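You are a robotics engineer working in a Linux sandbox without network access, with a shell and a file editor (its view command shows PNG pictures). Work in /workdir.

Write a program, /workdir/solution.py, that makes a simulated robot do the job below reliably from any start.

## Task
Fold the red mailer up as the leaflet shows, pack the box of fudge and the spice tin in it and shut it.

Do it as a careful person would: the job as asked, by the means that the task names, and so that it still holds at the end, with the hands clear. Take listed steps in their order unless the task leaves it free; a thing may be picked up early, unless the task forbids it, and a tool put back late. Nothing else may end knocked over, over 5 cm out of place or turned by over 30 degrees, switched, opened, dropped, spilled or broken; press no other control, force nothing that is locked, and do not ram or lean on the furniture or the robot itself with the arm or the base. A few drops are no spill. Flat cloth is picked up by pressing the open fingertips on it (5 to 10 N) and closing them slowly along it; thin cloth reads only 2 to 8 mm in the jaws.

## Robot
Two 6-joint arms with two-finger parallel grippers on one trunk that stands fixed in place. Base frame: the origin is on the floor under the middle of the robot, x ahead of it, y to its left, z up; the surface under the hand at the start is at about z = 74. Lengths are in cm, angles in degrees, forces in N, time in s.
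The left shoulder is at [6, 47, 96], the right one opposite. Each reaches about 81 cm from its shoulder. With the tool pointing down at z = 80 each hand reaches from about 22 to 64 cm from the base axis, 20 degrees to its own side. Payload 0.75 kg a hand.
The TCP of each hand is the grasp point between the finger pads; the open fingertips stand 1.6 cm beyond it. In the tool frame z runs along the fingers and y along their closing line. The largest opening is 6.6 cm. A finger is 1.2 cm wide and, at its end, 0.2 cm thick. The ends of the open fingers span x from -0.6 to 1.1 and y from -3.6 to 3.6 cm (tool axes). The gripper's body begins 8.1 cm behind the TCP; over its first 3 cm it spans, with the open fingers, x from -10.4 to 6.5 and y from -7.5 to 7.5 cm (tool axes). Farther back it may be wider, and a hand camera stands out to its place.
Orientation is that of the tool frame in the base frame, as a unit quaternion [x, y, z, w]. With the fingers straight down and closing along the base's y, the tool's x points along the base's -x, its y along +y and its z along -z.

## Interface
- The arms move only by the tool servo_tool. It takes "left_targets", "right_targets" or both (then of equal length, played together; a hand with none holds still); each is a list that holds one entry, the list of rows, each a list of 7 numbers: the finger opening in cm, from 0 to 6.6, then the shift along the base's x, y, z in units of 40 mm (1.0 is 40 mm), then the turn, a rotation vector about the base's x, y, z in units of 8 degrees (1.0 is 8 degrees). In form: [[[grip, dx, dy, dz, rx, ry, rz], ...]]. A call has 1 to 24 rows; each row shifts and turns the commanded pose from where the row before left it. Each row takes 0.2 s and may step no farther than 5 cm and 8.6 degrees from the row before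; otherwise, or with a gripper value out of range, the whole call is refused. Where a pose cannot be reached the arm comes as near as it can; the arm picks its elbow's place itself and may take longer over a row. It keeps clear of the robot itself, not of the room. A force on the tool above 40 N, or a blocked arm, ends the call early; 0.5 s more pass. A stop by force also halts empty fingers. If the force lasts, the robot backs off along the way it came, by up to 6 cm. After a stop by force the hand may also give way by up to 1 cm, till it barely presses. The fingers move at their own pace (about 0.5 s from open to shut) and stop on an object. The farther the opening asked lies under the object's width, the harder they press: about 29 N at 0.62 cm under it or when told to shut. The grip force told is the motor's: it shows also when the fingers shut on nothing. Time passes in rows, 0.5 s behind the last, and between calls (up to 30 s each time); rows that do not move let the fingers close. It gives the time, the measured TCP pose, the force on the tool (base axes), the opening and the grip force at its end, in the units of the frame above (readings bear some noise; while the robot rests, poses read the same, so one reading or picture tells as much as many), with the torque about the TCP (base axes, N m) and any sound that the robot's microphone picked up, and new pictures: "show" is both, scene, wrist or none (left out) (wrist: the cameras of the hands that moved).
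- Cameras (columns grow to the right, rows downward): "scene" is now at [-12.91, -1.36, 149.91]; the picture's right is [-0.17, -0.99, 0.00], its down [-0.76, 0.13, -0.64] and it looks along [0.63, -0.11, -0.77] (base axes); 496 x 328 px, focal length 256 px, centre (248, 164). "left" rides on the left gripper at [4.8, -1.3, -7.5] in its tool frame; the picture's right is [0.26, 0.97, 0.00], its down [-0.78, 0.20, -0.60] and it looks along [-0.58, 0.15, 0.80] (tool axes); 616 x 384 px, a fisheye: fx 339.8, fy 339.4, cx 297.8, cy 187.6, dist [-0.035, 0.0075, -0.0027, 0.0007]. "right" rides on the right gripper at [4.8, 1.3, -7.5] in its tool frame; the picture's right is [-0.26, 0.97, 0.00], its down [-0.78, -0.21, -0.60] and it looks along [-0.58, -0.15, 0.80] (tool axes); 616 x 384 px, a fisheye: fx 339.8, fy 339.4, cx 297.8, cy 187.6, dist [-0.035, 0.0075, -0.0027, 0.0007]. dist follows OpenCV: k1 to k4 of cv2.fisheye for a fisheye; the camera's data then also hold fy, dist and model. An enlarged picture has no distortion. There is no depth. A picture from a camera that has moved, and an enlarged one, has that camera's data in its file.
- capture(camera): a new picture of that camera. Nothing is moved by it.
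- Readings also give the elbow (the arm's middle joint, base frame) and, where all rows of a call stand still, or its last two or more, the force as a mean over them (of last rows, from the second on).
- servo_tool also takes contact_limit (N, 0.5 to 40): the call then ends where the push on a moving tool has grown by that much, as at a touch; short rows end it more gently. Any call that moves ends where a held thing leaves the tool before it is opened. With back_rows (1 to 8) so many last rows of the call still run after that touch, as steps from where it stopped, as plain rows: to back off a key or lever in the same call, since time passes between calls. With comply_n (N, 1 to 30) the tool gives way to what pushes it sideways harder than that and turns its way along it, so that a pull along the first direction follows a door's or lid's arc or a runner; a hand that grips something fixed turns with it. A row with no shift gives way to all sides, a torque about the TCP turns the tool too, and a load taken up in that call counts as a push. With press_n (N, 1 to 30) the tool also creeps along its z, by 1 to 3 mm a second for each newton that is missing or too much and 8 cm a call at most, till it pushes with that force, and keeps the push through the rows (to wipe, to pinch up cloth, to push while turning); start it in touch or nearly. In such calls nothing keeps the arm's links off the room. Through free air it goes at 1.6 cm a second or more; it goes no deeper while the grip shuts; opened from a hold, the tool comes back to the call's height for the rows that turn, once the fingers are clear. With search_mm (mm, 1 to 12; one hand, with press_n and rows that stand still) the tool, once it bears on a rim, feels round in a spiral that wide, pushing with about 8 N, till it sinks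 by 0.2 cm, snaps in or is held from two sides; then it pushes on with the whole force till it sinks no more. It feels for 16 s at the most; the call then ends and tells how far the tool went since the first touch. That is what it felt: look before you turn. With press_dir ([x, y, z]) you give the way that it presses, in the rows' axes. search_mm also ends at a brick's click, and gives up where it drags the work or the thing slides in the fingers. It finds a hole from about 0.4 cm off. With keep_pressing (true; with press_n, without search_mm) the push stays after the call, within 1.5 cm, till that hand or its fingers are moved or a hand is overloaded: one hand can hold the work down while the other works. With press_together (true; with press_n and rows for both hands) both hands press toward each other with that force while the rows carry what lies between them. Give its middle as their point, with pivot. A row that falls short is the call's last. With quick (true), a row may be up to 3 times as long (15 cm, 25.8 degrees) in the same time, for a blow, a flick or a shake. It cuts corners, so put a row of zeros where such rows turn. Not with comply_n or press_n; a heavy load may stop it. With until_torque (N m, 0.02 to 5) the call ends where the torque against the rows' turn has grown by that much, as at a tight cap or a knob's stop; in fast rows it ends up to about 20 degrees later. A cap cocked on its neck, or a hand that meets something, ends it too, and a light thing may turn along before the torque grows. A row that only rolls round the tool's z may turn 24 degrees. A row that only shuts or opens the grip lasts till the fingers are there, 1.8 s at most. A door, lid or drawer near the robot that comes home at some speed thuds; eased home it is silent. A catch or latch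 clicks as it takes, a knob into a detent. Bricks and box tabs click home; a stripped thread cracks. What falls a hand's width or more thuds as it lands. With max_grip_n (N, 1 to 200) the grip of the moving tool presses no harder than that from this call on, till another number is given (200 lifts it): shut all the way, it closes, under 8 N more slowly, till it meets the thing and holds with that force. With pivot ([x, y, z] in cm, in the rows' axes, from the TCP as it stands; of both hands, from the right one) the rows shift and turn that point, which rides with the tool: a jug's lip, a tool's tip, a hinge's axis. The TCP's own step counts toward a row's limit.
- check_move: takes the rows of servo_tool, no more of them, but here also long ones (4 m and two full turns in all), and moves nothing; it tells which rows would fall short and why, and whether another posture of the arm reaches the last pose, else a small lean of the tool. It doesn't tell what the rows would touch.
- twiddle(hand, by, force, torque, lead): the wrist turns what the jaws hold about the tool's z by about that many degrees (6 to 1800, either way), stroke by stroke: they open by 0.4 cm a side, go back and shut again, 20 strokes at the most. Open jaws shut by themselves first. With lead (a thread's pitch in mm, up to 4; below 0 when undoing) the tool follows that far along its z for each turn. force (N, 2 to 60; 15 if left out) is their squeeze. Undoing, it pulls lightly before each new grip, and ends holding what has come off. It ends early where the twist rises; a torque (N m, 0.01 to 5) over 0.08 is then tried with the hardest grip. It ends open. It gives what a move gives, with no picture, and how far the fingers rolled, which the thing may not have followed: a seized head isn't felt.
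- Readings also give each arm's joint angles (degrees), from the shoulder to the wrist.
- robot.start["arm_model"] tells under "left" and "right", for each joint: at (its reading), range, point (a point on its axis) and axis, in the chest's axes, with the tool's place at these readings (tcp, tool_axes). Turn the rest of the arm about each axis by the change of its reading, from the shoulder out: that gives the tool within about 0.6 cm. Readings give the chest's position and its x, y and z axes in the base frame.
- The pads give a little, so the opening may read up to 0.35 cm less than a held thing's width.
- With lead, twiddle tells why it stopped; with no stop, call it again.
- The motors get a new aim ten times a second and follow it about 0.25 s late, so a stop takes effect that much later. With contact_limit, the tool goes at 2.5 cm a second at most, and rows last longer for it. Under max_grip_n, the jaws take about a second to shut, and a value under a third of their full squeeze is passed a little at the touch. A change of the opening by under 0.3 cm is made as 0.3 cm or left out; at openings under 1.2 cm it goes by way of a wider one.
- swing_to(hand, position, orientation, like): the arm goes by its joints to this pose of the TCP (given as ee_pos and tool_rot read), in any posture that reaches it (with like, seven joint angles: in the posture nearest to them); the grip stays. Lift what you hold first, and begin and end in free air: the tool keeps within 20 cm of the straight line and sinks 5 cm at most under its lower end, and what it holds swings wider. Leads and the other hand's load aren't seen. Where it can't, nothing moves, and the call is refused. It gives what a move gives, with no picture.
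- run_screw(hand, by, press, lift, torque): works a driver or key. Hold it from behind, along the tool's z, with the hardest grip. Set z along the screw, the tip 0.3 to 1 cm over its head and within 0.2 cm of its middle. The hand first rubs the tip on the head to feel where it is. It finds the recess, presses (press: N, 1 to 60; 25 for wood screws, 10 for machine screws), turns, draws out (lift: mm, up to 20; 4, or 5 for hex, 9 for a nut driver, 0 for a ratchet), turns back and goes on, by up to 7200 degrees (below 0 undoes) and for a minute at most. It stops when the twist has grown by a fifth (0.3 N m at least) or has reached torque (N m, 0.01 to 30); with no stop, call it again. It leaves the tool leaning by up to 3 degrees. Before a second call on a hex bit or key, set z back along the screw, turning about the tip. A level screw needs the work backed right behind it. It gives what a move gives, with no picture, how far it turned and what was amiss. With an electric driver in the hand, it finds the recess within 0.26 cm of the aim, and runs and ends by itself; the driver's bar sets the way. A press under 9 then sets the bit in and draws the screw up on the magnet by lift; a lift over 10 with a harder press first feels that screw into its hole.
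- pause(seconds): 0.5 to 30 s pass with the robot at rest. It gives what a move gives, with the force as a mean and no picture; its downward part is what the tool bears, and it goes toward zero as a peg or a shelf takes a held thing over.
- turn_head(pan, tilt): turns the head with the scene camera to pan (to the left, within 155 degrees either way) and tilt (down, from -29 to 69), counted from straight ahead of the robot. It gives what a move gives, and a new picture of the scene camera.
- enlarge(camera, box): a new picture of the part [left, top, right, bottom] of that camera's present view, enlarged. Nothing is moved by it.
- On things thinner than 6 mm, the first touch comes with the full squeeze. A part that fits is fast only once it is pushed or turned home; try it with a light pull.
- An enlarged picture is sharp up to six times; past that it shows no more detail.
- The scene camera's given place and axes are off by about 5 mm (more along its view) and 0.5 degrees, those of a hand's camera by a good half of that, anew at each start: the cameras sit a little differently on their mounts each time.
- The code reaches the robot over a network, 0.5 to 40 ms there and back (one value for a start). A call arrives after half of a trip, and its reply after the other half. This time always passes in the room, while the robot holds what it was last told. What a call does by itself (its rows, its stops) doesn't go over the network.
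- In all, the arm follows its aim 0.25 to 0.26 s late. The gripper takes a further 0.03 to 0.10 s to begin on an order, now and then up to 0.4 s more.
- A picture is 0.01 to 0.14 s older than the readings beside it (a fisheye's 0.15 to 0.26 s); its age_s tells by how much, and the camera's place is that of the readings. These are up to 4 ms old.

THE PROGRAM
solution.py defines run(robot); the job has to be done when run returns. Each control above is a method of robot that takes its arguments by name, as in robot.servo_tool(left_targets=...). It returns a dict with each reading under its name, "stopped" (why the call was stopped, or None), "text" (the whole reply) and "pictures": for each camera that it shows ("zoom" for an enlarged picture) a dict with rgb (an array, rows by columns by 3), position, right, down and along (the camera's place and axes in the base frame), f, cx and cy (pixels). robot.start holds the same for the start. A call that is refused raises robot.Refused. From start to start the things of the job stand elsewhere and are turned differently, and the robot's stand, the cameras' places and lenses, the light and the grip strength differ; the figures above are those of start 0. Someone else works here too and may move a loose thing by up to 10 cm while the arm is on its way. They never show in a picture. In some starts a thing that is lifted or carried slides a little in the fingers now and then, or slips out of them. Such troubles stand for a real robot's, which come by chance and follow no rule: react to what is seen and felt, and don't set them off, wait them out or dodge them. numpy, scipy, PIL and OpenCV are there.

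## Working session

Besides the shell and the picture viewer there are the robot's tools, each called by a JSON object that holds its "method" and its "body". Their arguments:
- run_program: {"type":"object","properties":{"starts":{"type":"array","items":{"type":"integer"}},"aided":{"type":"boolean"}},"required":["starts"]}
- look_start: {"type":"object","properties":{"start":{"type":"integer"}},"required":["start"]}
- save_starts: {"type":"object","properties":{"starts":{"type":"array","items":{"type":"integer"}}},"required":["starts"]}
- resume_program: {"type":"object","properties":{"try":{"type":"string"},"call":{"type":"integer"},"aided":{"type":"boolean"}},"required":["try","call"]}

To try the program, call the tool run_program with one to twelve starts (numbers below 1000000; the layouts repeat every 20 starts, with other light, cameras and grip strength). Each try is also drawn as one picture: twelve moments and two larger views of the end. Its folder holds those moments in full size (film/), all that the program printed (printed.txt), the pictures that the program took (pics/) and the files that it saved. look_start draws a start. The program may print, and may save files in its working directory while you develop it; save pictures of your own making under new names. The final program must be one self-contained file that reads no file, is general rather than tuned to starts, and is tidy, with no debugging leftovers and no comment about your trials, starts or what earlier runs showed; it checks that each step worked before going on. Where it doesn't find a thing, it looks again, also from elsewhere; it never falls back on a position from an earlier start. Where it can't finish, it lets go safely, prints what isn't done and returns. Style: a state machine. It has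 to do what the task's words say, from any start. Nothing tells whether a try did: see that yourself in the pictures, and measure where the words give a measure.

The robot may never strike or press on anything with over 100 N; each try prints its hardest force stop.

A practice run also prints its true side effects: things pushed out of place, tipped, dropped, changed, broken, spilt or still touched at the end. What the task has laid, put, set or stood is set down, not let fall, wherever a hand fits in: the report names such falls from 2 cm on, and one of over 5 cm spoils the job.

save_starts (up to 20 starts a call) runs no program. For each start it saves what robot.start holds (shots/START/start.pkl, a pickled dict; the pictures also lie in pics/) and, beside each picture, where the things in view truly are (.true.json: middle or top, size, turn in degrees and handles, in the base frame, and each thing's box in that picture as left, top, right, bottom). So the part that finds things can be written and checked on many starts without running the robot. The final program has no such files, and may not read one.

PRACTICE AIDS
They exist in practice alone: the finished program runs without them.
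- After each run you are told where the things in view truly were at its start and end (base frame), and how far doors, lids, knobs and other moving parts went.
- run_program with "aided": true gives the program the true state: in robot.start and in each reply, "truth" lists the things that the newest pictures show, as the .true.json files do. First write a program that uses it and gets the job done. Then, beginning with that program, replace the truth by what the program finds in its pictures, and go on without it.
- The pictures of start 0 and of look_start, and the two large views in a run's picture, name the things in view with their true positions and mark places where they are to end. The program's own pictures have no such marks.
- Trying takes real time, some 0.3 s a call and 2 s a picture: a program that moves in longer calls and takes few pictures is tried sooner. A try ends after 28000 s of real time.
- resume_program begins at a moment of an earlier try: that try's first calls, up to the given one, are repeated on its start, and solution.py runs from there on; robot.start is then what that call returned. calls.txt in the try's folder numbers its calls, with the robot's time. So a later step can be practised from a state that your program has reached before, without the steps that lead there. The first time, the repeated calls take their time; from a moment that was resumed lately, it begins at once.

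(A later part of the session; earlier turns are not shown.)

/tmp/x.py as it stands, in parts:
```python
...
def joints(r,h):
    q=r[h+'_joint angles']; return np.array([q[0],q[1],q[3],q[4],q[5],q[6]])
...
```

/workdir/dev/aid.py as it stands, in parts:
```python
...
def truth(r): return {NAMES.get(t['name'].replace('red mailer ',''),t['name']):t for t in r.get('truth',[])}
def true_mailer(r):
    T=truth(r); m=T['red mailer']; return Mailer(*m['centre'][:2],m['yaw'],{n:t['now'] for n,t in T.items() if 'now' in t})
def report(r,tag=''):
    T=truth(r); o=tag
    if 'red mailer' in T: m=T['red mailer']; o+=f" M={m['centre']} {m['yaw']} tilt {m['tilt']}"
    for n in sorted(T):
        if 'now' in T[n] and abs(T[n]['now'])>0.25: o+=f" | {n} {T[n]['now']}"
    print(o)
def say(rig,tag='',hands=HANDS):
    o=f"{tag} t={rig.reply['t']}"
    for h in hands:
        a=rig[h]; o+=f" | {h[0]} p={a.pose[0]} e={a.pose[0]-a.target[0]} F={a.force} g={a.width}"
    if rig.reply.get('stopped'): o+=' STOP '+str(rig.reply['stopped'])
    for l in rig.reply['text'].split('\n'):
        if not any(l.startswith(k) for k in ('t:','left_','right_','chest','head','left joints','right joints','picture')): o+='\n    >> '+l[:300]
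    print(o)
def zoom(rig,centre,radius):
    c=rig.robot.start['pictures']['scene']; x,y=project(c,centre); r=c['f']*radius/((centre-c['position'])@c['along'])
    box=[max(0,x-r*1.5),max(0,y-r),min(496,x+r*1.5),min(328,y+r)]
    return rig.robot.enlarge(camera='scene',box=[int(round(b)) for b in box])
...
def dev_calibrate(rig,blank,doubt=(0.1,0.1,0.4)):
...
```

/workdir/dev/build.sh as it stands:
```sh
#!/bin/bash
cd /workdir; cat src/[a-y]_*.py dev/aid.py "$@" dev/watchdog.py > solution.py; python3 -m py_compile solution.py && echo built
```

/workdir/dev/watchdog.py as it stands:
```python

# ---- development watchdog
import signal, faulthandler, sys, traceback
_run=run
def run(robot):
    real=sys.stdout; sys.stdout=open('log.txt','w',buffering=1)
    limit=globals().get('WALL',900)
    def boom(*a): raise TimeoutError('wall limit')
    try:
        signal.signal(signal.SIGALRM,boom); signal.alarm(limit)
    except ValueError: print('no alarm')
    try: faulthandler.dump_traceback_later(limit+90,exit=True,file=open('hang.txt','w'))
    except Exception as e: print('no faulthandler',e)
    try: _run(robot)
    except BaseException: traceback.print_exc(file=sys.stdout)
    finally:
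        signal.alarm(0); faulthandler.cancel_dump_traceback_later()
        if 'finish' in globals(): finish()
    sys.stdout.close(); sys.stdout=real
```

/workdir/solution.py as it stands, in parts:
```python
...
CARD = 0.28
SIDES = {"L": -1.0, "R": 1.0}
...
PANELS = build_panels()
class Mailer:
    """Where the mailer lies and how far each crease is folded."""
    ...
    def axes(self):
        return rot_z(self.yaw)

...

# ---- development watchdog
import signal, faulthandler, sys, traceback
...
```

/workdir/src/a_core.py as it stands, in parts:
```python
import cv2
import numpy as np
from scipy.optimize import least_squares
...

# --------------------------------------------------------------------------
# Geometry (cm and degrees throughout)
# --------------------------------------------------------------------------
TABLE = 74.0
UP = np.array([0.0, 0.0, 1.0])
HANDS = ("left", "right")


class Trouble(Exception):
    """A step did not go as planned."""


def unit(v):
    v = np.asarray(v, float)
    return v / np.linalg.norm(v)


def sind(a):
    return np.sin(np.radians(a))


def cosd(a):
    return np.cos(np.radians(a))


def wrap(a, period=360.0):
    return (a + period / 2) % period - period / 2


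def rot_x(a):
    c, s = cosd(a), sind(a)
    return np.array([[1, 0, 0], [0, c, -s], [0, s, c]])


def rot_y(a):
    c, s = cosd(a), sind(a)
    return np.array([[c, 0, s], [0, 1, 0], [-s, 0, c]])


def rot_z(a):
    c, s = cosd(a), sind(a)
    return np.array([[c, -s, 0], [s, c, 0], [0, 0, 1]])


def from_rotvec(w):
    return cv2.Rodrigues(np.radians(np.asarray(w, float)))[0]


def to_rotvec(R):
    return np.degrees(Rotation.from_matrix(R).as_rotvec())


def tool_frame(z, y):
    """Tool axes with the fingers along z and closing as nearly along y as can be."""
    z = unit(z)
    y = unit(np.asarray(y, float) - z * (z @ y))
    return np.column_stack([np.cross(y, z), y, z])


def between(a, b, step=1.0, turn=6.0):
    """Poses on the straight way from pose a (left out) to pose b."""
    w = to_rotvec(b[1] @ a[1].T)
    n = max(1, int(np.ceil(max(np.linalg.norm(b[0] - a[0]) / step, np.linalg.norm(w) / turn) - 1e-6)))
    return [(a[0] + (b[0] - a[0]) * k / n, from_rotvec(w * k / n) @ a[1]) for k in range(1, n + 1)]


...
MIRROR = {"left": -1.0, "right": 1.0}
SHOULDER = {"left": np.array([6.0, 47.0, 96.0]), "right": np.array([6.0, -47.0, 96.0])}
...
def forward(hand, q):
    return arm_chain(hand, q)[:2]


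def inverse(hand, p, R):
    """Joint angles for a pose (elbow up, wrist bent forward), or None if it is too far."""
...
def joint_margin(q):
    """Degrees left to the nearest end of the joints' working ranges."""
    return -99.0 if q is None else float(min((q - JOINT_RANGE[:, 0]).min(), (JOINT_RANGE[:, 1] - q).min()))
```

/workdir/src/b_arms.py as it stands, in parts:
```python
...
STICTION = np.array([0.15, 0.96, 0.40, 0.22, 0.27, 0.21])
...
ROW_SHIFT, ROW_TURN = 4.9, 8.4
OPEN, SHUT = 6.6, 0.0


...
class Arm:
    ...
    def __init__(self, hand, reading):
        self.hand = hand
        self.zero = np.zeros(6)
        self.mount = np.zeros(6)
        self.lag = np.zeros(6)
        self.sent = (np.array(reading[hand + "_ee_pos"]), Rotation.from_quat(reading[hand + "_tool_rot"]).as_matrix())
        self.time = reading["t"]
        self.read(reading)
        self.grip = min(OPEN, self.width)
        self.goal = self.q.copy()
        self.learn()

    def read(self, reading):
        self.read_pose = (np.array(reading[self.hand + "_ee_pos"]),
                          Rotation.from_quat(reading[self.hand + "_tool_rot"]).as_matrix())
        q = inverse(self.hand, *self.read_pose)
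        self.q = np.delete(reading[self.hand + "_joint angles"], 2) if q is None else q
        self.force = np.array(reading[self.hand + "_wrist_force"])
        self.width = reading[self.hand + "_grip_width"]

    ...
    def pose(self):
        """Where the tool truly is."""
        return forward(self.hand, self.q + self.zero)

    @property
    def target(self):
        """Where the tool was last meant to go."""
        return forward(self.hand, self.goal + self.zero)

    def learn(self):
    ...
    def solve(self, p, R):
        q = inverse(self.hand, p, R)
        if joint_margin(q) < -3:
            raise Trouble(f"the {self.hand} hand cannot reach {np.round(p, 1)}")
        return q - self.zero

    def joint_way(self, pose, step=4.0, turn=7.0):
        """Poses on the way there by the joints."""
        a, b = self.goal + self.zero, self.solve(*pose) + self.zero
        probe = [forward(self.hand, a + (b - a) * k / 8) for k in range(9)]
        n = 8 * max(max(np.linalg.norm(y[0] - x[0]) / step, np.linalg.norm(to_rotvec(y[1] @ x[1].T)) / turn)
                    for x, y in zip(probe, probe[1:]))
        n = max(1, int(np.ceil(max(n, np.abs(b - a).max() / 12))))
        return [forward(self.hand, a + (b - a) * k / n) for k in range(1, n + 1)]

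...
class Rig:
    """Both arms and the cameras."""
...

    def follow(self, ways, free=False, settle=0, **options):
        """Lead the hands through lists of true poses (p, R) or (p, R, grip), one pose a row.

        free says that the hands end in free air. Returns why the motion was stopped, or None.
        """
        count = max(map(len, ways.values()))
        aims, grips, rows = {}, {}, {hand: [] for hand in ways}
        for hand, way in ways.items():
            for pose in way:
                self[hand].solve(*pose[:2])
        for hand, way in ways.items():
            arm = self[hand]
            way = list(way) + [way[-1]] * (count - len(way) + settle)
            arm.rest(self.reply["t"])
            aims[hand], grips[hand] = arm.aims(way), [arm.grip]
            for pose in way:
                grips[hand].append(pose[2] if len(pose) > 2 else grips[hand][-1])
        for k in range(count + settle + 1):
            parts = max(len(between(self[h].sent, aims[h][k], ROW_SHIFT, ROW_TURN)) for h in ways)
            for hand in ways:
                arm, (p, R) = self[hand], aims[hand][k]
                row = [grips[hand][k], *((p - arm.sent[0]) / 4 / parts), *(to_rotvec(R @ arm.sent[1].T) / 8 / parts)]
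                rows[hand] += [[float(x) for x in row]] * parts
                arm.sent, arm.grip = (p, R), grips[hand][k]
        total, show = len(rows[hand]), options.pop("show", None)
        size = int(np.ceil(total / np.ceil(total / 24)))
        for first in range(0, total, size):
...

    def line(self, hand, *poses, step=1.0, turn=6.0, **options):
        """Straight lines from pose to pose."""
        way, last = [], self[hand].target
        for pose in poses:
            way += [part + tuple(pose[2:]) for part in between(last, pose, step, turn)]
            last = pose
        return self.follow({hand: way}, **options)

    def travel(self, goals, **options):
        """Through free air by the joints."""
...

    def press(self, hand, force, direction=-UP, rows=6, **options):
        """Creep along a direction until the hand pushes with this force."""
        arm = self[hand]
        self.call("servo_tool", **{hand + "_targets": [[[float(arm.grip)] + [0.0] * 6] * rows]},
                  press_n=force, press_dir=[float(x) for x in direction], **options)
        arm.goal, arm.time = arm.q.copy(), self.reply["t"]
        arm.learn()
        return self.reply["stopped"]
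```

{"method": "run_program", "body": {"starts": [14,5,0], "aided": true}}

```text
start 14: the program ran to its end; ended at 74 s after 51 calls; force stops 4, the hardest at 42 N; side effects: none; picture: runs/011_start14/film.png
truly, at the start (base frame, cm): red mailer middle [25.1, 3.9, 74.1], turned -88.0 degrees; box of fudge middle [39.0, -13.5, 74.9], turned -132.0 degrees; red mailer inside top [25.5, 3.9, 74.3], turned -88.0 degrees; spice tin middle [53.9, -14.8, 74.9], turned 173.0 degrees; red mailer left back ear middle [33.1, 15.1, 74.1], turned to 0.0 degrees (shut 90.0, open 0.0); red mailer back wall middle [33.7, 4.2, 74.1], turned to -0.0 degrees (shut 90.0, open 0.0); red mailer left lid wing middle [41.8, 14.6, 74.1], turned to 0.0 degrees (shut 90.0, open 0.0); red mailer left outer wall middle [24.6, 16.0, 74.1], turned to -0.0 degrees (shut 90.0, open 0.0); red mailer lid middle [42.2, 4.5, 74.1], turned to -0.0 degrees (shut 90.0, open 0.0); red mailer right inner wall middle [25.8, -15.3, 74.1], turned to 0.0 degrees (shut 90.0, open 0.0); red mailer left wall top middle [24.5, 19.6, 74.1], turned to 0.0 degrees (shut 90.0, open 0.0); red mailer right wall top middle [25.7, -11.8, 74.1], turned to 0.0 degrees (shut 90.0, open 0.0); red mailer right outer wall middle [25.5, -8.2, 74.1], turned to -0.0 degrees (shut 90.0, open 0.0); red mailer left inner wall middle [24.3, 23.1, 74.1], turned to 0.0 degrees (shut 90.0, open 0.0); red mailer right back ear middle [34.0, -6.7, 74.1], turned to 0.0 degrees (shut 90.0, open 0.0); red mailer left front ear middle [16.1, 14.4, 74.1], turned to -0.0 degrees (shut 90.0, open 0.0)
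truly, at the end (base frame, cm): red mailer middle [30.2, 1.6, 74.1], turned -91.0 degrees; box of fudge middle [40.2, -15.5, 74.9], turned -136.0 degrees; red mailer inside top [30.6, 1.6, 74.3], turned -91.0 degrees; spice tin middle [53.9, -14.8, 74.9], turned 173.0 degrees; red mailer back wall middle [38.8, 1.4, 74.2], turned to 0.0 degrees (shut 90.0, open 0.0); red mailer front wall middle [21.5, 1.8, 74.2], turned to 0.0 degrees (shut 90.0, open 0.0); red mailer left outer wall middle [30.4, 13.7, 74.2], turned to 0.0 degrees (shut 90.0, open 0.0); red mailer right outer wall middle [29.9, -10.5, 74.2], turned to 0.0 degrees (shut 90.0, open 0.0); red mailer left back ear middle [38.9, 12.3, 74.6], turned to 11.3 degrees (shut 90.0, open 0.0); red mailer left front ear middle [21.8, 12.6, 74.2], turned to 0.0 degrees (shut 90.0, open 0.0); red mailer right back ear middle [38.5, -9.4, 74.2], turned to 0.9 degrees (shut 90.0, open 0.0); red mailer right front ear middle [21.5, -9.1, 74.2], turned to 0.0 degrees (shut 90.0, open 0.0); red mailer left wall top middle [30.4, 17.3, 74.2], turned to 0.0 degrees (shut 90.0, open 0.0); red mailer right inner wall middle [29.8, -17.6, 74.2], turned to -0.0 degrees (shut 90.0, open 0.0); red mailer right wall top middle [29.9, -14.1, 74.2], turned to 0.0 degrees (shut 90.0, open 0.0); red mailer lid middle [47.3, 1.3, 74.2], turned to -0.0 degrees (shut 90.0, open 0.0)
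truly, parts that move: red mailer left back ear turns from 90 (shut) to 0 (open) degrees: 0 at the start, 0 to 53 on the way, 11.3 at the end; red mailer back wall turns from 90 (shut) to 0 (open) degrees: -0 at the start, -0 to -0 on the way, 0 at the end; red mailer left lid wing turns from 90 (shut) to 0 (open) degrees: 0 at the start, 0 to 0.1 on the way, 0.1 at the end; red mailer left outer wall turns from 90 (shut) to 0 (open) degrees: -0 at the start, -0 to 0.1 on the way, 0 at the end; red mailer lid turns from 90 (shut) to 0 (open) degrees: -0 at the start, -0 to 0.1 on the way, -0 at the end; red mailer right inner wall turns from 90 (shut) to 0 (open) degrees: 0 at the start, 0 to 0 on the way, -0 at the end; red mailer left wall top turns from 90 (shut) to 0 (open) degrees: 0 at the start, 0 to 0 on the way, 0 at the end; red mailer right wall top turns from 90 (shut) to 0 (open) degrees: 0 at the start, 0 to 0 on the way, 0 at the end

start 5: the program ran to its end; ended at 14 s after 5 calls; force stops 0; side effects: none; picture: runs/011_start5/film.png
truly, at the start (base frame, cm): red mailer middle [30.0, 9.6, 74.1], turned -55.0 degrees; box of fudge middle [42.2, -18.6, 74.9], turned -20.0 degrees; red mailer inside top [30.3, 9.9, 74.3], turned -55.0 degrees; spice tin middle [54.0, -5.1, 74.9], turned -6.0 degrees; red mailer right front ear middle [29.3, -4.2, 74.1], turned to -0.0 degrees (shut 90.0, open 0.0); red mailer right inner wall middle [41.1, -6.0, 74.1], turned to 0.0 degrees (shut 90.0, open 0.0); red mailer right wall top middle [39.1, -3.2, 74.1], turned to 0.0 degrees (shut 90.0, open 0.0); red mailer front wall middle [23.0, 4.7, 74.1], turned to 0.0 degrees (shut 90.0, open 0.0); red mailer left outer wall middle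 [23.0, 19.5, 74.1], turned to -0.0 degrees (shut 90.0, open 0.0); red mailer right outer wall middle [37.0, -0.2, 74.1], turned to -0.0 degrees (shut 90.0, open 0.0); red mailer left front ear middle [16.8, 13.6, 74.1], turned to -0.0 degrees (shut 90.0, open 0.0); red mailer back wall middle [37.1, 14.7, 74.1], turned to -0.0 degrees (shut 90.0, open 0.0); red mailer left wall top middle [20.9, 22.4, 74.1], turned to 0.0 degrees (shut 90.0, open 0.0); red mailer left back ear middle [30.6, 23.4, 74.1], turned to 0.0 degrees (shut 90.0, open 0.0); red mailer left inner wall middle [18.9, 25.3, 74.1], turned to 0.0 degrees (shut 90.0, open 0.0); red mailer right back ear middle [43.2, 5.7, 74.1], turned to 0.0 degrees (shut 90.0, open 0.0)
truly, at the end (base frame, cm): red mailer middle [30.0, 9.6, 74.1], turned -55.0 degrees; box of fudge middle [42.2, -18.6, 74.9], turned -20.0 degrees; red mailer inside top [30.3, 9.9, 74.3], turned -55.0 degrees; spice tin middle [54.0, -5.1, 74.9], turned -6.0 degrees; red mailer left back ear middle [30.6, 23.4, 74.1], turned to 0.0 degrees (shut 90.0, open 0.0); red mailer right front ear middle [29.3, -4.2, 74.1], turned to -0.0 degrees (shut 90.0, open 0.0); red mailer left outer wall middle [23.0, 19.5, 74.1], turned to -0.0 degrees (shut 90.0, open 0.0); red mailer left wall top middle [20.9, 22.4, 74.1], turned to 0.0 degrees (shut 90.0, open 0.0); red mailer front wall middle [23.0, 4.7, 74.1], turned to 0.0 degrees (shut 90.0, open 0.0); red mailer left inner wall middle [18.9, 25.3, 74.1], turned to 0.0 degrees (shut 90.0, open 0.0); red mailer right outer wall middle [37.0, -0.2, 74.1], turned to -0.0 degrees (shut 90.0, open 0.0); red mailer left lid wing middle [38.1, 27.8, 74.1], turned to 0.0 degrees (shut 90.0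, open 0.0); red mailer back wall middle [37.1, 14.7, 74.1], turned to -0.0 degrees (shut 90.0, open 0.0); red mailer right inner wall middle [41.1, -6.0, 74.1], turned to 0.0 degrees (shut 90.0, open 0.0); red mailer left front ear middle [16.8, 13.6, 74.1], turned to -0.0 degrees (shut 90.0, open 0.0); red mailer lid middle [44.0, 19.6, 74.1], turned to -0.0 degrees (shut 90.0, open 0.0)
truly, parts that move: red mailer right front ear turns from 90 (shut) to 0 (open) degrees: -0 at the start, -0 to -0 on the way, -0 at the end; red mailer right inner wall turns from 90 (shut) to 0 (open) degrees: 0 at the start, 0 to 0 on the way, 0 at the end; red mailer right wall top turns from 90 (shut) to 0 (open) degrees: 0 at the start, 0 to 0 on the way, 0 at the end; red mailer front wall turns from 90 (shut) to 0 (open) degrees: 0 at the start, 0 to 0 on the way, 0 at the end; red mailer left outer wall turns from 90 (shut) to 0 (open) degrees: -0 at the start, -0 to -0 on the way, -0 at the end; red mailer right outer wall turns from 90 (shut) to 0 (open) degrees: -0 at the start, -0 to -0 on the way, -0 at the end; red mailer left front ear turns from 90 (shut) to 0 (open) degrees: -0 at the start, -0 to -0 on the way, -0 at the end; red mailer back wall turns from 90 (shut) to 0 (open) degrees: -0 at the start, -0 to -0 on the way, -0 at the end

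start 0: the program ran to its end; ended at 14 s after 5 calls; force stops 0; side effects: none; picture: runs/011_start0/film.png
truly, at the start (base frame, cm): red mailer middle [37.1, 13.8, 74.1], turned -60.0 degrees; box of fudge middle [46.4, -17.6, 74.9], turned 20.0 degrees; red mailer inside top [37.4, 14.0, 74.3], turned -60.0 degrees; spice tin middle [61.3, -19.2, 74.9], turned -130.0 degrees; red mailer right inner wall middle [46.6, -2.9, 74.1], turned to 0.0 degrees (shut 90.0, open 0.0); red mailer right front ear middle [35.1, 0.1, 74.1], turned to -0.0 degrees (shut 90.0, open 0.0); red mailer right wall top middle [44.9, 0.1, 74.1], turned to 0.0 degrees (shut 90.0, open 0.0); red mailer front wall middle [29.6, 9.5, 74.1], turned to 0.0 degrees (shut 90.0, open 0.0); red mailer left front ear middle [24.3, 19.0, 74.1], turned to -0.0 degrees (shut 90.0, open 0.0); red mailer left outer wall middle [31.1, 24.3, 74.1], turned to -0.0 degrees (shut 90.0, open 0.0); red mailer right outer wall middle [43.1, 3.3, 74.1], turned to -0.0 degrees (shut 90.0, open 0.0); red mailer left wall top middle [29.3, 27.4, 74.1], turned to 0.0 degrees (shut 90.0, open 0.0); red mailer back wall middle [44.6, 18.1, 74.1], turned to -0.0 degrees (shut 90.0, open 0.0); red mailer left back ear middle [39.0, 27.4, 74.1], turned to 0.0 degrees (shut 90.0, open 0.0); red mailer left inner wall middle [27.5, 30.4, 74.1], turned to 0.0 degrees (shut 90.0, open 0.0); red mailer right back ear middle [49.9, 8.5, 74.1], turned to 0.0 degrees (shut 90.0, open 0.0)
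truly, at the end (base frame, cm): red mailer middle [37.1, 13.8, 74.1], turned -60.0 degrees; box of fudge middle [46.4, -17.6, 74.9], turned 20.0 degrees; red mailer inside top [37.4, 14.0, 74.3], turned -60.0 degrees; spice tin middle [61.3, -19.2, 74.9], turned -130.0 degrees; red mailer left outer wall middle [31.1, 24.3, 74.1], turned to -0.0 degrees (shut 90.0, open 0.0); red mailer left back ear middle [39.0, 27.4, 74.1], turned to 0.0 degrees (shut 90.0, open 0.0); red mailer left wall top middle [29.3, 27.4, 74.1], turned to 0.0 degrees (shut 90.0, open 0.0); red mailer right front ear middle [35.1, 0.1, 74.1], turned to -0.0 degrees (shut 90.0, open 0.0); red mailer left inner wall middle [27.5, 30.4, 74.1], turned to 0.0 degrees (shut 90.0, open 0.0); red mailer left front ear middle [24.3, 19.0, 74.1], turned to -0.0 degrees (shut 90.0, open 0.0); red mailer front wall middle [29.6, 9.5, 74.1], turned to 0.0 degrees (shut 90.0, open 0.0); red mailer back wall middle [44.6, 18.1, 74.1], turned to -0.0 degrees (shut 90.0, open 0.0); red mailer right outer wall middle [43.1, 3.3, 74.1], turned to -0.0 degrees (shut 90.0, open 0.0); red mailer left lid wing middle [46.9, 31.0, 74.1], turned to 0.0 degrees (shut 90.0, open 0.0); red mailer right inner wall middle [46.6, -2.9, 74.1], turned to 0.0 degrees (shut 90.0, open 0.0); red mailer lid middle [51.9, 22.3, 74.1], turned to -0.0 degrees (shut 90.0, open 0.0)
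truly, parts that move: red mailer right inner wall turns from 90 (shut) to 0 (open) degrees: 0 at the start, 0 to 0 on the way, 0 at the end; red mailer right front ear turns from 90 (shut) to 0 (open) degrees: -0 at the start, -0 to -0 on the way, -0 at the end; red mailer right wall top turns from 90 (shut) to 0 (open) degrees: 0 at the start, 0 to 0 on the way, 0 at the end; red mailer front wall turns from 90 (shut) to 0 (open) degrees: 0 at the start, 0 to 0 on the way, 0 at the end; red mailer left front ear turns from 90 (shut) to 0 (open) degrees: -0 at the start, -0 to -0 on the way, -0 at the end; red mailer left outer wall turns from 90 (shut) to 0 (open) degrees: -0 at the start, -0 to -0 on the way, -0 at the end; red mailer right outer wall turns from 90 (shut) to 0 (open) degrees: -0 at the start, -0 to -0 on the way, -0 at the end; red mailer left wall top turns from 90 (shut) to 0 (open) degrees: 0 at the start, 0 to 0 on the way, 0 at the end
```

```bash
cd /workdir; for s in 14 5 0; do echo == $s; cut -c1-250 runs/011_start$s/log.txt; done
```

```text
== 14
calibrated {'left': np.int64(5), 'right': np.int64(5)} 1.0 [(array([ 1.46,  0.44, -0.61, -2.33, -1.08,  2.8 ]), array([-0.04,  0.04, -0.01, -0.23, -0.03, -0.07])), (array([ 0.14,  0.75, -0.72, -1.97,  1.66,  1.03]), array([-0.34,  0.26, -0.18,  0.21,
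holder lean 10 [ 56.92  42.99  85.17   8.19  43.88 -40.16]
hold t=22.9 | r p=[32.39 -2.69 75.77] e=[0. 0. 0.] F=[-3.4 -7.4 19.5] g=6.59
edge t=29.0 | l p=[33.69 14.72 76.15] e=[0.25 0.62 0.06] F=[-4.3 11.4  9.2] g=6.59
at 130 M=[25.8, 3.9, 74.2] -90.0 tilt 0 | back ear L 53.0
at 150 t=37.2 | l p=[35.56 11.67 79.89] e=[0. 0. 0.] F=[0.7 0.6 2.3] g=6.59 STOP stopped in row 9 (left hand): the force on the tool passed its limit at 40 N (the readings are from after the stop) (hand on the other arm); the commanded pose is now th
    >> stops so far: 2, the hardest at 42 N
    >> stopped in row 9 (left hand): the force on the tool passed its limit at 40 N (the readings are from after the stop) (hand on the other arm); the commanded pose is now the measured one
 M=[26.3, 3.2, 74.2] -90.0 tilt 0 | back ear L 47.0
at 165 t=39.6 | l p=[36.57 10.84 79.55] e=[0. 0. 0.] F=[ 1.8 -0.9 -0.6] g=6.59 STOP stopped in row 10 (left hand): the force on the tool passed its limit at 40 N (the readings are from after the stop) (hand on the other arm); the commanded pose is no
    >> stops so far: 3, the hardest at 42 N
    >> stopped in row 10 (left hand): the force on the tool passed its limit at 40 N (the readings are from after the stop) (hand on the other arm); the commanded pose is now the measured one
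 M=[27.2, 2.3, 74.2] -91.0 tilt 0 | back ear L 25.3
at 175 t=42.4 | l p=[37.23  9.93 78.81] e=[0. 0. 0.] F=[ 1.3 -2.3  0. ] g=6.59 STOP stopped in row 12 (left hand): the force on the tool passed its limit at 42 N (the readings are from after the stop) (hand on the other arm); the commanded pose is no
    >> stops so far: 4, the hardest at 42 N
    >> stopped in row 12 (left hand): the force on the tool passed its limit at 42 N (the readings are from after the stop) (hand on the other arm); the commanded pose is now the measured one
 M=[28.0, 1.6, 74.2] -91.0 tilt 0 | back ear L 25.3 | back ear R 0.6
at 182 t=46.6 | l p=[36.57  8.73 76.41] e=[2.92 2.77 0.25] F=[-0.7 35.8 11. ] g=6.59
    >> stops so far: 4, the hardest at 42 N
 M=[28.6, 0.7, 74.2] -91.0 tilt 0 | back ear R 1.1
released M=[28.3, 0.8, 74.2] -89.0 tilt 0 | back ear L 11.0 | back ear R 1.1
later M=[28.3, 0.8, 74.2] -89.0 tilt 0 | back ear L 11.0 | back ear R 1.1
pressed t=66.6 | l p=[28.35  0.53 75.91] e=[0. 0. 0.] F=[-2.3  8.6 11. ] g=6.59
    >> stops so far: 4, the hardest at 42 N
before M=[28.3, 0.7, 74.1] -89.0 tilt 0 | back ear L 11.0 | back ear R 1.1
drag [0, 4, 0] 0 t=68.7 | l p=[28.39  4.19 75.94] e=[ 0.04 -0.34  0.03] F=[ 1.6 -6.8  4.9] g=6.55
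    >> stops so far: 4, the hardest at 42 N
[0.04 3.66 0.03]
 M=[28.2, 3.9, 74.1] -91.0 tilt 0 | back ear L 11.2 | back ear R 1.1
drag [0, 4, 0] -15 t=70.5 | l p=[28.41  4.5  75.9 ] e=[ 0.06 -0.03 -0.01] F=[ 1.  -3.7  4.9] g=6.59
    >> stops so far: 4, the hardest at 42 N
[ 0.06  3.97 -0.01]
 M=[28.6, 4.1, 74.1] -92.0 tilt 0 | back ear L 11.2 | back ear R 1.1
drag [2, 1, 0] -15 t=72.6 | l p=[30.21  1.59 75.89] e=[-0.14  0.06 -0.02] F=[-5.4  6.1  8.3] g=6.55
    >> stops so far: 4, the hardest at 42 N
[ 1.86  1.06 -0.02]
 M=[30.2, 1.6, 74.1] -91.0 tilt 0 | back ear L 11.3 | back ear R 0.9
0 27 every row is in reach
0 25 every row is in reach
0 23 every row is in reach
0 22 every row is in reach
0 21 every row is in reach
0 20 every row is in reach
0 19 left hand would fall short: row 2 (row 2: the arm would meet the robot's body; short by 3.2 cm and 0.0 degrees; no clear posture reaches the last pose from here; it does with the tool turned by [0.0, 15.0, -1.0] degrees about the base axes)
0 18 left hand would fall short: row 2 (row 2: the arm would meet the robot's body; short by 5.8 cm and 0.0 degrees; no clear posture reaches the last pose from here)
8 27 every row is in reach
8 25 every row is in reach
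8 23 every row is in reach
8 22 every row is in reach
8 21 every row is in reach
8 20 left hand would fall short: row 2 (row 2: the arm would meet the robot's body; short by 2.5 cm and 0.0 degrees; no clear posture reaches the last pose from here; it does with the tool turned by [0.0, 15.0, -1.0] degrees about the base axes)
8 19 left hand would fall short: row 2 (row 2: the arm would meet the robot's body; short by 4.2 cm and 0.0 degrees; no clear posture reaches the last pose from here; it does with the tool turned by [0.0, 30.0, -1.0] degrees about the base axes)
8 18 left hand would fall short: row 2 (row 2: the arm would meet the robot's body; short by 6.0 cm and 0.0 degrees; no clear posture reaches the last pose from here)
== 5
calibrated {'left': np.int64(5), 'right': np.int64(5)} 1.0 [(array([-0.08,  0.59, -0.78, -0.04,  1.75,  1.38]), array([-0.07, -0.08, -0.61, -0.02,  0.05, -0.  ])), (array([-0.14,  0.39, -0.3 , -0.32,  1.24,  1.65]), array([ 0.05,  0.01, -0.14, -0.21,
holder lean 48 [ 44.63  80.02  22.78  49.53  74.54 -93.46]
Traceback (most recent call last):
  File "solution.py", line 607, in run
    try: _run(robot)
         ~~~~^^^^^^^
  File "solution.py", line 570, in run
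    holder(rig,'right',m,7,7,V)
    ~~~~~~^^^^^^^^^^^^^^^^^^^^^
  File "solution.py", line 550, in holder
    rig.travel({h:(m.at(u,v,5)-R@TIP,R,OPEN)})
    ~~~~~~~~~~^^^^^^^^^^^^^^^^^^^^^^^^^^^^^^^^
  File "solution.py", line 286, in travel
    ways = {hand: [part + tuple(pose[2:]) for part in self[hand].joint_way(pose[:2])] for hand, pose in goals.items()}
                                                      ~~~~~~~~~~~~~~~~~~~~^^^^^^^^^^
  File "solution.py", line 194, in joint_way
    a, b = self.goal + self.zero, self.solve(*pose) + self.zero
                                  ~~~~~~~~~~^^^^^^^
  File "solution.py", line 189, in solve
    raise Trouble(f"the {self.hand} hand cannot reach {np.round(p, 1)}")
<run_path>.Trouble: the right hand cannot reach [40.   7.2 80.3]
== 0
calibrated {'left': np.int64(4), 'right': np.int64(4)} 1.0 [(array([-0.56, -0.65,  0.91,  2.68, -2.74,  1.06]), array([-0.22,  0.09, -0.22,  0.41,  0.23, -0.02])), (array([-0.15,  0.35, -0.36, -0.73,  0.87,  2.32]), array([-0.21,  0.2 ,  0.17,  0.4 ,
holder lean 48 None
Traceback (most recent call last):
  File "solution.py", line 607, in run
    try: _run(robot)
         ~~~~^^^^^^^
  File "solution.py", line 570, in run
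    holder(rig,'right',m,7,7,V)
    ~~~~~~^^^^^^^^^^^^^^^^^^^^^
  File "solution.py", line 550, in holder
    rig.travel({h:(m.at(u,v,5)-R@TIP,R,OPEN)})
    ~~~~~~~~~~^^^^^^^^^^^^^^^^^^^^^^^^^^^^^^^^
  File "solution.py", line 286, in travel
    ways = {hand: [part + tuple(pose[2:]) for part in self[hand].joint_way(pose[:2])] for hand, pose in goals.items()}
                                                      ~~~~~~~~~~~~~~~~~~~~^^^^^^^^^^
  File "solution.py", line 194, in joint_way
    a, b = self.goal + self.zero, self.solve(*pose) + self.zero
                                  ~~~~~~~~~~^^^^^^^
  File "solution.py", line 189, in solve
    raise Trouble(f"the {self.hand} hand cannot reach {np.round(p, 1)}")
<run_path>.Trouble: the right hand cannot reach [47.2 10.  80.3]
```

```bash
cd /workdir; python3 - <<'E'
s=open('src/a_core.py').read()
s+='''
# --------------------------------------------------------------------------
# The shape of a hand, for keeping clear
# --------------------------------------------------------------------------
OPEN, SHUT = 6.6, 0.0
TIP = np.array([0.25, 0.0, 1.6])
PLATFORM_EDGE, PLATFORM_TOP = 17.0, 83.3


def hand_boxes(opening):
    """(low corner, high corner) of the boxes that make up a hand, in tool axes."""
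    boxes = [((-2.3, -7.5, -10.2), (2.3, 7.5, -7.6)), ((-12.0, -2.4, -13.5), (-2.3, 2.4, -8.6)),
             ((2.3, -2.6, -10.0), (6.5, 2.6, -7.0)), ((-3.0, -3.0, -23.0), (3.0, 3.0, -10.2))]
    for low, high, half, thick in ((0.4, 1.6, 0.8, 0.45), (-1.4, 0.4, 1.3, 1.05), (-3.2, -1.4, 1.9, 1.7), (-7.6, -3.2, 2.6, 2.3)):
        boxes.append(((0.25 - half, opening / 2, low), (0.25 + half, opening / 2 + thick, high)))
        boxes.append(((0.25 - half, -opening / 2 - thick, low), (0.25 + half, -opening / 2, high)))
    return np.array(boxes)


@lru_cache(maxsize=None)
def hand_points(opening):
    """Points along the edges of a hand's boxes."""
    points = []
    for low, high in hand_boxes(opening):
        grid = np.stack(np.meshgrid(*[np.linspace(a, b, 2 + int((b - a) / 2.2)) for a, b in zip(low, high)]), -1).reshape(-1, 3)
        points.append(grid[((grid == low) | (grid == high)).sum(1) >= 2])
    return np.concatenate(points)


def hand_cloud(pose):
    return pose[0] + hand_points(round(float(pose[2]), 1)) @ pose[1].T


def distance_to_hand(points, pose):
    """Distance of the nearest of some points from a hand at (p, R, opening); below 0 inside it."""
    boxes = hand_boxes(pose[2])
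    local = ((points - pose[0]) @ pose[1])[:, None]
    gap = np.maximum(boxes[:, 0] - local, local - boxes[:, 1])
    return float((np.linalg.norm(np.maximum(gap, 0), axis=-1) + np.minimum(gap.max(-1), 0)).min())


def hands_gap(a, b):
    return min(distance_to_hand(hand_cloud(a), b), distance_to_hand(hand_cloud(b), a))


def platform_gap(pose):
    cloud = hand_cloud(pose)
    return float(np.maximum(cloud[:, 0] - PLATFORM_EDGE, cloud[:, 2] - PLATFORM_TOP).min())


def hand_frame(lean, closing, camera):
    """Tool axes for a hand that leans by the level vector `lean` (degrees), its fisheye on the side `camera`."""
    angle = np.linalg.norm(lean)
    R = tool_frame(-UP * cosd(angle) - np.asarray(lean) / max(angle, 1e-9) * sind(angle), closing)
    return R if R[:, 0] @ camera > 0 else R @ rot_z(180)


def tips_at(point, R, opening=SHUT, finger=None):
    """The pose with the fingertips' middle at a point, or the pad's tip of the finger on the side `finger`."""
    tip = TIP if finger is None else TIP + [0, np.sign(R[:, 1] @ finger) * opening / 2, 0]
    return point - R @ tip, R, opening

'''
s=s.replace("import cv2\n","from functools import lru_cache\n\nimport cv2\n",1)
open('src/a_core.py','w').write(s)
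s=open('src/b_arms.py').read()
s=s.replace("OPEN, SHUT = 6.6, 0.0\n","")
s=s.replace('''        """Where the tool truly is."""
        return forward(self.hand, self.q + self.zero)''','''        """Where the tool truly is."""
        return *forward(self.hand, self.q + self.zero), self.grip

    @property
    def tips(self):
        p, R, _ = self.pose
        return p + R @ TIP''')
s=s.replace("        return forward(self.hand, self.goal + self.zero)\n","        return *forward(self.hand, self.goal + self.zero), self.grip\n")
s=s.replace('''        return [forward(self.hand, a + (b - a) * k / n) for k in range(1, n + 1)]''','''        return [(*forward(self.hand, a + (b - a) * k / n), pose[2]) for k in range(1, n + 1)]''').replace("self.solve(*pose) + self.zero","self.solve(*pose[:2]) + self.zero")
old=s[s.index("        count = max(map(len, ways.values()))"):s.index("        for k in range(count + settle + 1):")]
s=s.replace(old,'''        count = max(map(len, ways.values()))
        ways = {hand: list(way) + [way[-1]] * (count - len(way) + settle) for hand, way in ways.items()}
        self.check(ways)
        aims, grips, rows = {}, {}, {hand: [] for hand in ways}
        for hand, way in ways.items():
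            self[hand].rest(self.reply["t"])
            aims[hand], grips[hand] = self[hand].aims(way), [self[hand].grip] + [pose[2] for pose in way]
''')
s=s.replace('''    def follow(self, ways''','''    def check(self, ways):
        """Refuse ways that are out of reach or bring the hands into each other."""
        for hand, way in ways.items():
            for pose in way:
                self[hand].solve(*pose[:2])
        limit = min(0.2, hands_gap(self["left"].pose, self["right"].pose) - 0.2)
        for k in range(max(map(len, ways.values()))):
            if hands_gap(*[ways[hand][k] if hand in ways else self[hand].pose for hand in HANDS]) < limit:
                raise Trouble("the hands would meet")

    def follow(self, ways''')
s=s.replace("(p, R) or (p, R, grip)","(p, R, opening)")
old=s[s.index("    def line(self"):s.index("    def press(self")]
s=s.replace(old,'''    def line(self, hand, *poses, step=1.0, turn=6.0, **options):
        """Straight lines from pose to pose."""
        return self.follow({hand: through([self[hand].target, *poses], step, turn)}, **options)

    def travel(self, goals, **options):
        """Through free air by the joints."""
        return self.follow({hand: self[hand].joint_way(pose) for hand, pose in goals.items()}, free=True, **options)

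''')
s=s.replace("len(between(self[h].sent, aims[h][k], ROW_SHIFT, ROW_TURN))","steps_between(self[h].sent, aims[h][k], ROW_SHIFT, ROW_TURN)")
open('src/b_arms.py','w').write(s)
s=open('src/a_core.py').read()
old=s[s.index("def between(a, b"):s.index("# --------------------------------------------------------------------------\n# Arm kinematics")]
s=s.replace(old,'''def steps_between(a, b, step, turn):
    need = max(np.linalg.norm(b[0] - a[0]) / step, np.linalg.norm(to_rotvec(b[1] @ a[1].T)) / turn)
    return max(1, int(np.ceil(need - 1e-6)))


def through(poses, step=1.0, turn=6.0):
    """Poses (p, R, opening) on straight lines through some poses, the first left out."""
    way = []
    for a, b in zip(poses, poses[1:]):
        n, w = steps_between(a, b, step, turn), to_rotvec(b[1] @ a[1].T)
        way += [(a[0] + (b[0] - a[0]) * f, from_rotvec(w * f) @ a[1], a[2] + (b[2] - a[2]) * f) for f in np.arange(1, n + 1) / n]
    return way


def moved(pose, shift, opening=None):
    return pose[0] + shift, pose[1], pose[2] if opening is None else opening


''')
open('src/a_core.py','w').write(s)
E
cat > src/h_moves.py <<'E'

# --------------------------------------------------------------------------
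# Moves on the mailer
# --------------------------------------------------------------------------
HAND_OF = {"L": "left", "R": "right"}
OTHER = {"left": "right", "right": "left", "L": "R", "R": "L"}
WORK_PLACE = (34.6, 5.5, -90.0)


def toward_shoulder(hand, point):
    return unit((SHOULDER[hand] - point) * [1, 1, 0])


def reachable(hand, poses, margin=2.0):
    return all(joint_margin(inverse(hand, *pose[:2])) > margin and platform_gap(pose) > 0.3 for pose in poses)


class Moves:
    """What the hands can do to the mailer."""

    def __init__(self, rig):
        self.rig = rig
        self.mailer = None

    def rest_pose(self, hand):
        s = -MIRROR[hand]
        return np.array([31.0, 5.0 + 27.0 * s, 95.0]), hand_frame([0, 0, 0], [1, 0, 0], [0, -s, 0]), self.rig[hand].grip

    def rise(self, *hands, height=84.0):
        """Straight up until the fingertips are at a height."""
        low = [hand for hand in hands if self.rig[hand].tips[2] < height - 0.5]
        if low:
            self.rig.follow({hand: through([self.rig[hand].pose, moved(self.rig[hand].pose, UP * (height - self.rig[hand].tips[2]))], 2.5)
                             for hand in low}, free=True)

    def withdraw(self, *hands):
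        self.rise(*hands)
        self.rig.travel({hand: self.rest_pose(hand) for hand in hands})

    def come_down(self, poses, above=0.7, height=83.0):
        """Bring hands from above to a little over some poses."""
        ways = {}
        for hand, pose in poses.items():
            high = moved(pose, UP * max(above + 1, height - (pose[0] + pose[1] @ TIP)[2]))
            ways[hand] = self.rig[hand].joint_way(high) + through([high, moved(pose, UP * (above + 1))], 2.5)
        self.rig.follow(ways, free=True)
        self.rig.follow({hand: through([self.rig[hand].target, moved(pose, UP * above)], 0.6) for hand, pose in poses.items()}, free=True)

    def bear_down(self, hand, force, keep=False):
        direction = unit(-UP + 0.3 * toward_shoulder(hand, self.rig[hand].tips))
        self.rig.press(hand, force, direction, **({"keep_pressing": True} if keep else {}))

    def hold_base(self, side, v, u=6.6):
        """Pin the base to the table with shut fingers, the hand leaning out to its side."""
        m, s, hand = self.mailer, SIDES[side], HAND_OF[side]
        U, V, _ = m.axes.T
        self.come_down({hand: tips_at(m.at(s * u, v, CARD), hand_frame(22 * s * U, V, -s * U))}, above=0.5)
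        self.bear_down(hand, 16, keep=True)

    def slide_blank(self, goal):
        """Slide the flat blank toward a place with a fingertip of each hand on it."""
        m = self.mailer
        turn = wrap(goal.yaw - m.yaw)
        count = int(np.ceil(max(np.hypot(goal.x - m.x, goal.y - m.y) / 0.8, abs(turn) / 2.0, 1)))
        places = [Mailer(m.x + (goal.x - m.x) * f, m.y + (goal.y - m.y) * f, m.yaw + turn * f) for f in np.linspace(0, 1, count + 1)]
        spots = [(0, 0), (0, 17), (0, 25)] + [(s * u, v) for s in (-1, 1) for u, v in ((12, 0), (19, 0), (5, 0), (10.5, 17.5))]

        def way(hand, spot, lean):
            out = []
            for place in places:
                point = place.at(*spot, CARD)
                back = toward_shoulder(hand, point)
                out.append(tips_at(point, hand_frame(lean * back, np.cross(UP, back), back)))
            return out

        options = {hand: [] for hand in HANDS}
        for hand in HANDS:
            for spot in spots:
                for lean in (0, 15, 30):
                    poses = way(hand, spot, lean)
                    if reachable(hand, poses[::4] + [poses[-1], moved(poses[0], 8 * UP), moved(poses[-1], 8 * UP)], 5):
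                        options[hand].append((spot, lean, poses))
                        break
        pairs = [(min(np.hypot(*np.subtract(a[0], b[0])), 32) - 0.1 * (a[1] + b[1]), a[2], b[2])
                 for a in options["left"] for b in options["right"]
                 if min(hands_gap(a[2][k], b[2][k]) for k in (0, count // 2, count)) > 2.5 and a[2][0][0][1] > b[2][0][0][1]]
        if not pairs:
            raise Trouble("found no way to slide the blank")
        ways = dict(zip(HANDS, max(pairs, key=lambda pair: pair[0])[1:]))
        self.come_down({hand: ways[hand][0] for hand in HANDS}, above=0.5)
        for first in range(0, count, 12):
            for hand in HANDS:
                self.bear_down(hand, 9)
            depth = {hand: self.rig[hand].tips[2] - TABLE - CARD for hand in HANDS}
            self.rig.follow({hand: [moved(pose, UP * depth[hand]) for pose in ways[hand][first + 1:first + 13]] for hand in HANDS})
        self.rise(*HANDS)

    def crease(self, hand, hinge, out, length, angle, camera, lean=10.0, opening=3.2):
        """Turn a flat panel up by its edge with one finger's pad, and on over its crease to an angle."""
        R = hand_frame(lean * out, out, camera)

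        def at(a, radius, lift=0.0):
            return tips_at(hinge + radius * (out * cosd(a) + UP * sind(a)) + lift * UP, R, opening, out)

        def radius(a):
            return np.interp(a, [0, 35, 80], [length - 0.45, length - 0.45, length - 1.3])

        self.come_down({hand: at(0, length + 0.8, -CARD / 2)})
        way = through([self.rig[hand].target, at(0, length + 0.8, -0.25)], 0.5)
        way += through([way[-1], at(0, radius(0), -0.2)], 0.35)
        way += [at(a, radius(a)) for a in (*range(3, 43, 3), *range(48, int(angle) - 3, 8))]
        self.rig.follow({hand: way + [at(angle, radius(angle))]}, settle=2)
        self.note("creased")
        rest = 0.6 * angle
        back = [at(a, radius(a)) for a in np.arange(angle - 10, rest, -14)]
        self.rig.follow({hand: back + through([back[-1], at(rest - 32, length), at(rest - 32, length + 1.5)], 1.5)}, free=True)
        self.rise(hand)

    def pinch_front_ear(self, side):
        """Sweep a front ear round with one finger and pinch it against the standing wall."""
        m, s, hand = self.mailer, SIDES[side], HAND_OF[side]
        U, V, _ = m.axes.T
        R = hand_frame([0, 0, 0], V, -s * U)

        def at(u, v, opening):
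            return tips_at(m.at(s * (8.48 + u), v - 5.4, 3.4), R, opening, V)

        sweep = [at(3.6, -2.6, 3.8), at(3.9, -0.6, 3.8), at(3.6, 1.4, 3.8), at(2.4, 2.9, 3.8), at(0.8, 3.5, 3.8), at(-0.8, 3.3, 3.6),
                 at(-2.0, 2.3, 2.6), at(-2.6, 1.2, 1.5)]
        self.come_down({hand: sweep[0]}, above=0.0)
        self.rig.follow({hand: through(sweep + [at(-2.7, 0.2, 0.3)], 0.8)}, settle=4)
        self.note("pinched")
        self.rig.line(hand, *sweep[:2:-1], at(3.2, 2.9, 3.8), step=1.0, free=True)
        self.rise(hand)

E
cat > dev/aid2.py <<'E'

def _note(self,tag):
    say(self.rig,tag); look_true(self,tag)
def look_true(self,tag='look'):
    m=self.mailer
    r=zoom(self.rig,m.at(0,4,3),19); report(r,'   '+tag); T=truth(r)
    ang=dict(m.angles); ang.update({n:t['now'] for n,t in T.items() if 'now' in t})
    if 'red mailer' in T:
        t=T['red mailer']; new=Mailer(*t['centre'][:2],t['yaw'],ang)
        P=[(PANELS[n][1],T[n]['pivot']) for n in T if n in('outer L','outer R','front','back')]
        far=[(n,T[n]['centre']) for n in T if n in PANELS and n in('inner L','inner R','lid','flap') and abs(T[n]['centre'][2]-74.15)<0.12]
        d=[]
        for n,c in far:
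            a=np.degrees(np.arctan2(c[1]-new.y,c[0]-new.x))-{'inner L':180,'inner R':0,'lid':90,'flap':90}[n]; d.append(wrap(a-new.yaw))
        if d: new.yaw+=np.clip(np.mean(d),-0.5,0.5)
        self.mailer=new
    else: m.angles=ang
    self.T=T
    return self.mailer
Moves.note=_note; Moves.look=look_true
def begin(robot):
    rig=Rig(robot); J=Moves(rig); f=f'/workdir/dev/state/{NUM}.pkl'
    if robot.start['t']==0:
        J.mailer=dev_calibrate(rig,true_mailer(robot.start)); os.makedirs('/workdir/dev/state',exist_ok=True)
        pickle.dump(dict(cal={h:(rig[h].zero,rig[h].mount) for h in HANDS},scene={k:v for k,v in robot.start['pictures']['scene'].items() if k!='rgb'}),open(f,'wb'))
    S=pickle.load(open(f,'rb')); rig.scene=S['scene']
    for h in HANDS: rig[h].zero,rig[h].mount=S['cal'][h]
    if J.mailer is None:
        J.mailer=Mailer(*WORK_PLACE); J.look('resumed')
        for h in HANDS:
            if rig[h].grip<0.9: rig[h].grip=0.0
    return rig,J
CALLS=[0]
def mark(rig,tag): print('#### MARK',tag,'t',rig.reply['t'])
E
sed -i "s/c=rig.robot.start\['pictures'\]\['scene'\]; x,y/c=rig.scene; x,y/" dev/aid.py
sed -i 's#dev/aid.py#dev/aid.py dev/aid2.py#' dev/build.sh
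cat > dev/e10.py <<'E'

WALL=1200
def run(robot):
    rig,J=begin(robot)
    for k in range(2):
        m=J.mailer
        if np.hypot(m.x-WORK_PLACE[0],m.y-WORK_PLACE[1])<1.0 and abs(wrap(m.yaw-WORK_PLACE[2]))<3: break
        J.slide_blank(Mailer(*WORK_PLACE)); J.note('slid')
    J.withdraw(*HANDS); mark(rig,'placed')
    J.hold_base('R',3.4); J.note('held'); m=J.mailer; U,V,_=m.axes.T
    J.crease('left',m.at(-4.5,-5.4,CARD/2),-V,6.5,174,U,lean=6,opening=OPEN); J.note('front'); mark(rig,'front')
    J.pinch_front_ear('L'); J.note('front ear'); m=J.mailer; U,V,_=m.axes.T
    J.crease('left',m.at(-8.48,7.2,CARD/2),-U,4.97,170,-V); J.note('back ear'); mark(rig,'ears')
E
dev/build.sh dev/e10.py
cat > dev/fake.py <<'E'
# kinematic stand-in for the robot, to catch reach and clearance errors offline
import sys
src=open('/workdir/solution.py').read().split('# ---- development watchdog')[0]
exec(src)
class Fake:
    def __init__(s,num):
        s.start=pickle.load(open(f'/workdir/shots/{num}/start.pkl','rb')); s.t=0; s.r={k:v for k,v in s.start.items() if k!='pictures'}; s.n=0; s.trace=[]
        s.pose={h:(np.array(s.r[h+'_ee_pos']),Rotation.from_quat(s.r[h+'_tool_rot']).as_matrix()) for h in HANDS}
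        s.mingap=9; s.minplat=9
    def reply(s):
        for h in HANDS: s.r[h+'_ee_pos']=list(s.pose[h][0]); s.r[h+'_tool_rot']=list(Rotation.from_matrix(s.pose[h][1]).as_quat())
        s.n+=1; return {**s.r,'t':round(s.t,1),'stopped':None,'text':''}
    def servo_tool(s,left_targets=None,right_targets=None,**kw):
        T={'left':left_targets,'right':right_targets}; n=len((left_targets or right_targets)[0]); assert n<=24
        for k in range(n):
            for h in HANDS:
                if T[h]:
                    r=np.array(T[h][0][k]); assert np.linalg.norm(r[1:4])*4<5 and np.linalg.norm(r[4:])*8<8.6 and 0<=r[0]<=6.6,r
                    s.pose[h]=(s.pose[h][0]+4*r[1:4],from_rotvec(8*r[4:])@s.pose[h][1]); s.r[h+'_grip_width']=r[0]
                    if kw.get('press_n') and k==0: s.pose[h]=(s.pose[h][0]+0.5*np.array(kw['press_dir']),s.pose[h][1])
            P=[(*s.pose[h],s.r[h+'_grip_width']) for h in HANDS]; s.mingap=min(s.mingap,hands_gap(*P)); s.minplat=min(s.minplat,*map(platform_gap,P))
        s.t+=0.2*n+0.5; return s.reply()
    def pause(s,seconds): s.t+=seconds; return s.reply()
STICTION[:]=0
sag=lambda h,q: np.zeros(6)
NUM=int(sys.argv[1]); fake=Fake(NUM)
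def begin(robot):
    rig=Rig(robot); J=Moves(rig); T=json.load(open(f'/workdir/shots/{NUM}/pics/000_scene.true.json')); T=T if isinstance(T,list) else T['things']
    J.mailer=true_mailer({'truth':T}) if len(sys.argv)<3 else Mailer(*WORK_PLACE); J.T=truth({'truth':T}); return rig,J
def fnote(self,tag=''):
    print(tag,'t',round(fake.t,1),'calls',fake.n,'gap',round(fake.mingap,1),'plat',round(fake.minplat,1),[self.rig[h].q.round(0) for h in HANDS]); fake.mingap=fake.minplat=9
    if tag=='slid': self.mailer=Mailer(*WORK_PLACE)
    return self.mailer
Moves.note=Moves.look=fnote
run(fake)
E
python3 dev/fake.py 0; python3 dev/fake.py 13 | head -2
```

```text
built
slid t 16.9 calls 9 gap 9 plat 4.0 [array([ 38.,  13., 114.,  -0.,  53.,  -0.]), array([ 50.,  17., 109.,   0.,  38.,   0.])]
#### MARK placed t 21.8
held t 27.3 calls 13 gap 9 plat 9 [array([ 31.,  -9., 121.,   0.,  67., 121.]), array([ 50.,  46.,  83.,  24.,  37., 122.])]
creased t 40.3 calls 17 gap 2.4 plat -0.2 [array([ 51.,  39.,  89.,  -6.,  48., 145.]), array([ 50.,  46.,  83.,  24.,  37., 122.])]
front t 43.7 calls 19 gap 2.4 plat 5.7 [array([ 59.,  23.,  99.,  -6.,  55., 153.]), array([ 50.,  46.,  83.,  24.,  37., 122.])]
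#### MARK front t 43.7
pinched t 52.5 calls 23 gap 5.1 plat 3.3 [array([ 57.,  30., 102.,  -0.,  48., 147.]), array([ 50.,  46.,  83.,  24.,  37., 122.])]
front ear t 56.3 calls 25 gap 5.1 plat 4.7 [array([ 51.,  16., 110.,   0.,  54., 141.]), array([ 50.,  46.,  83.,  24.,  37., 122.])]
creased t 70.1 calls 29 gap 1.8 plat 9 [array([44., 44., 81., 10., 49., 38.]), array([ 50.,  46.,  83.,  24.,  37., 122.])]
back ear t 73.5 calls 31 gap 1.8 plat 9 [array([38., 29., 90.,  9., 56., 34.]), array([ 50.,  46.,  83.,  24.,  37., 122.])]
#### MARK ears t 73.5
slid t 17.7 calls 9 gap 9 plat 9 [array([34., 48., 53., -0., 79.,  0.]), array([50., 25., 94., -0., 60.,  0.])]
#### MARK placed t 22.4
```

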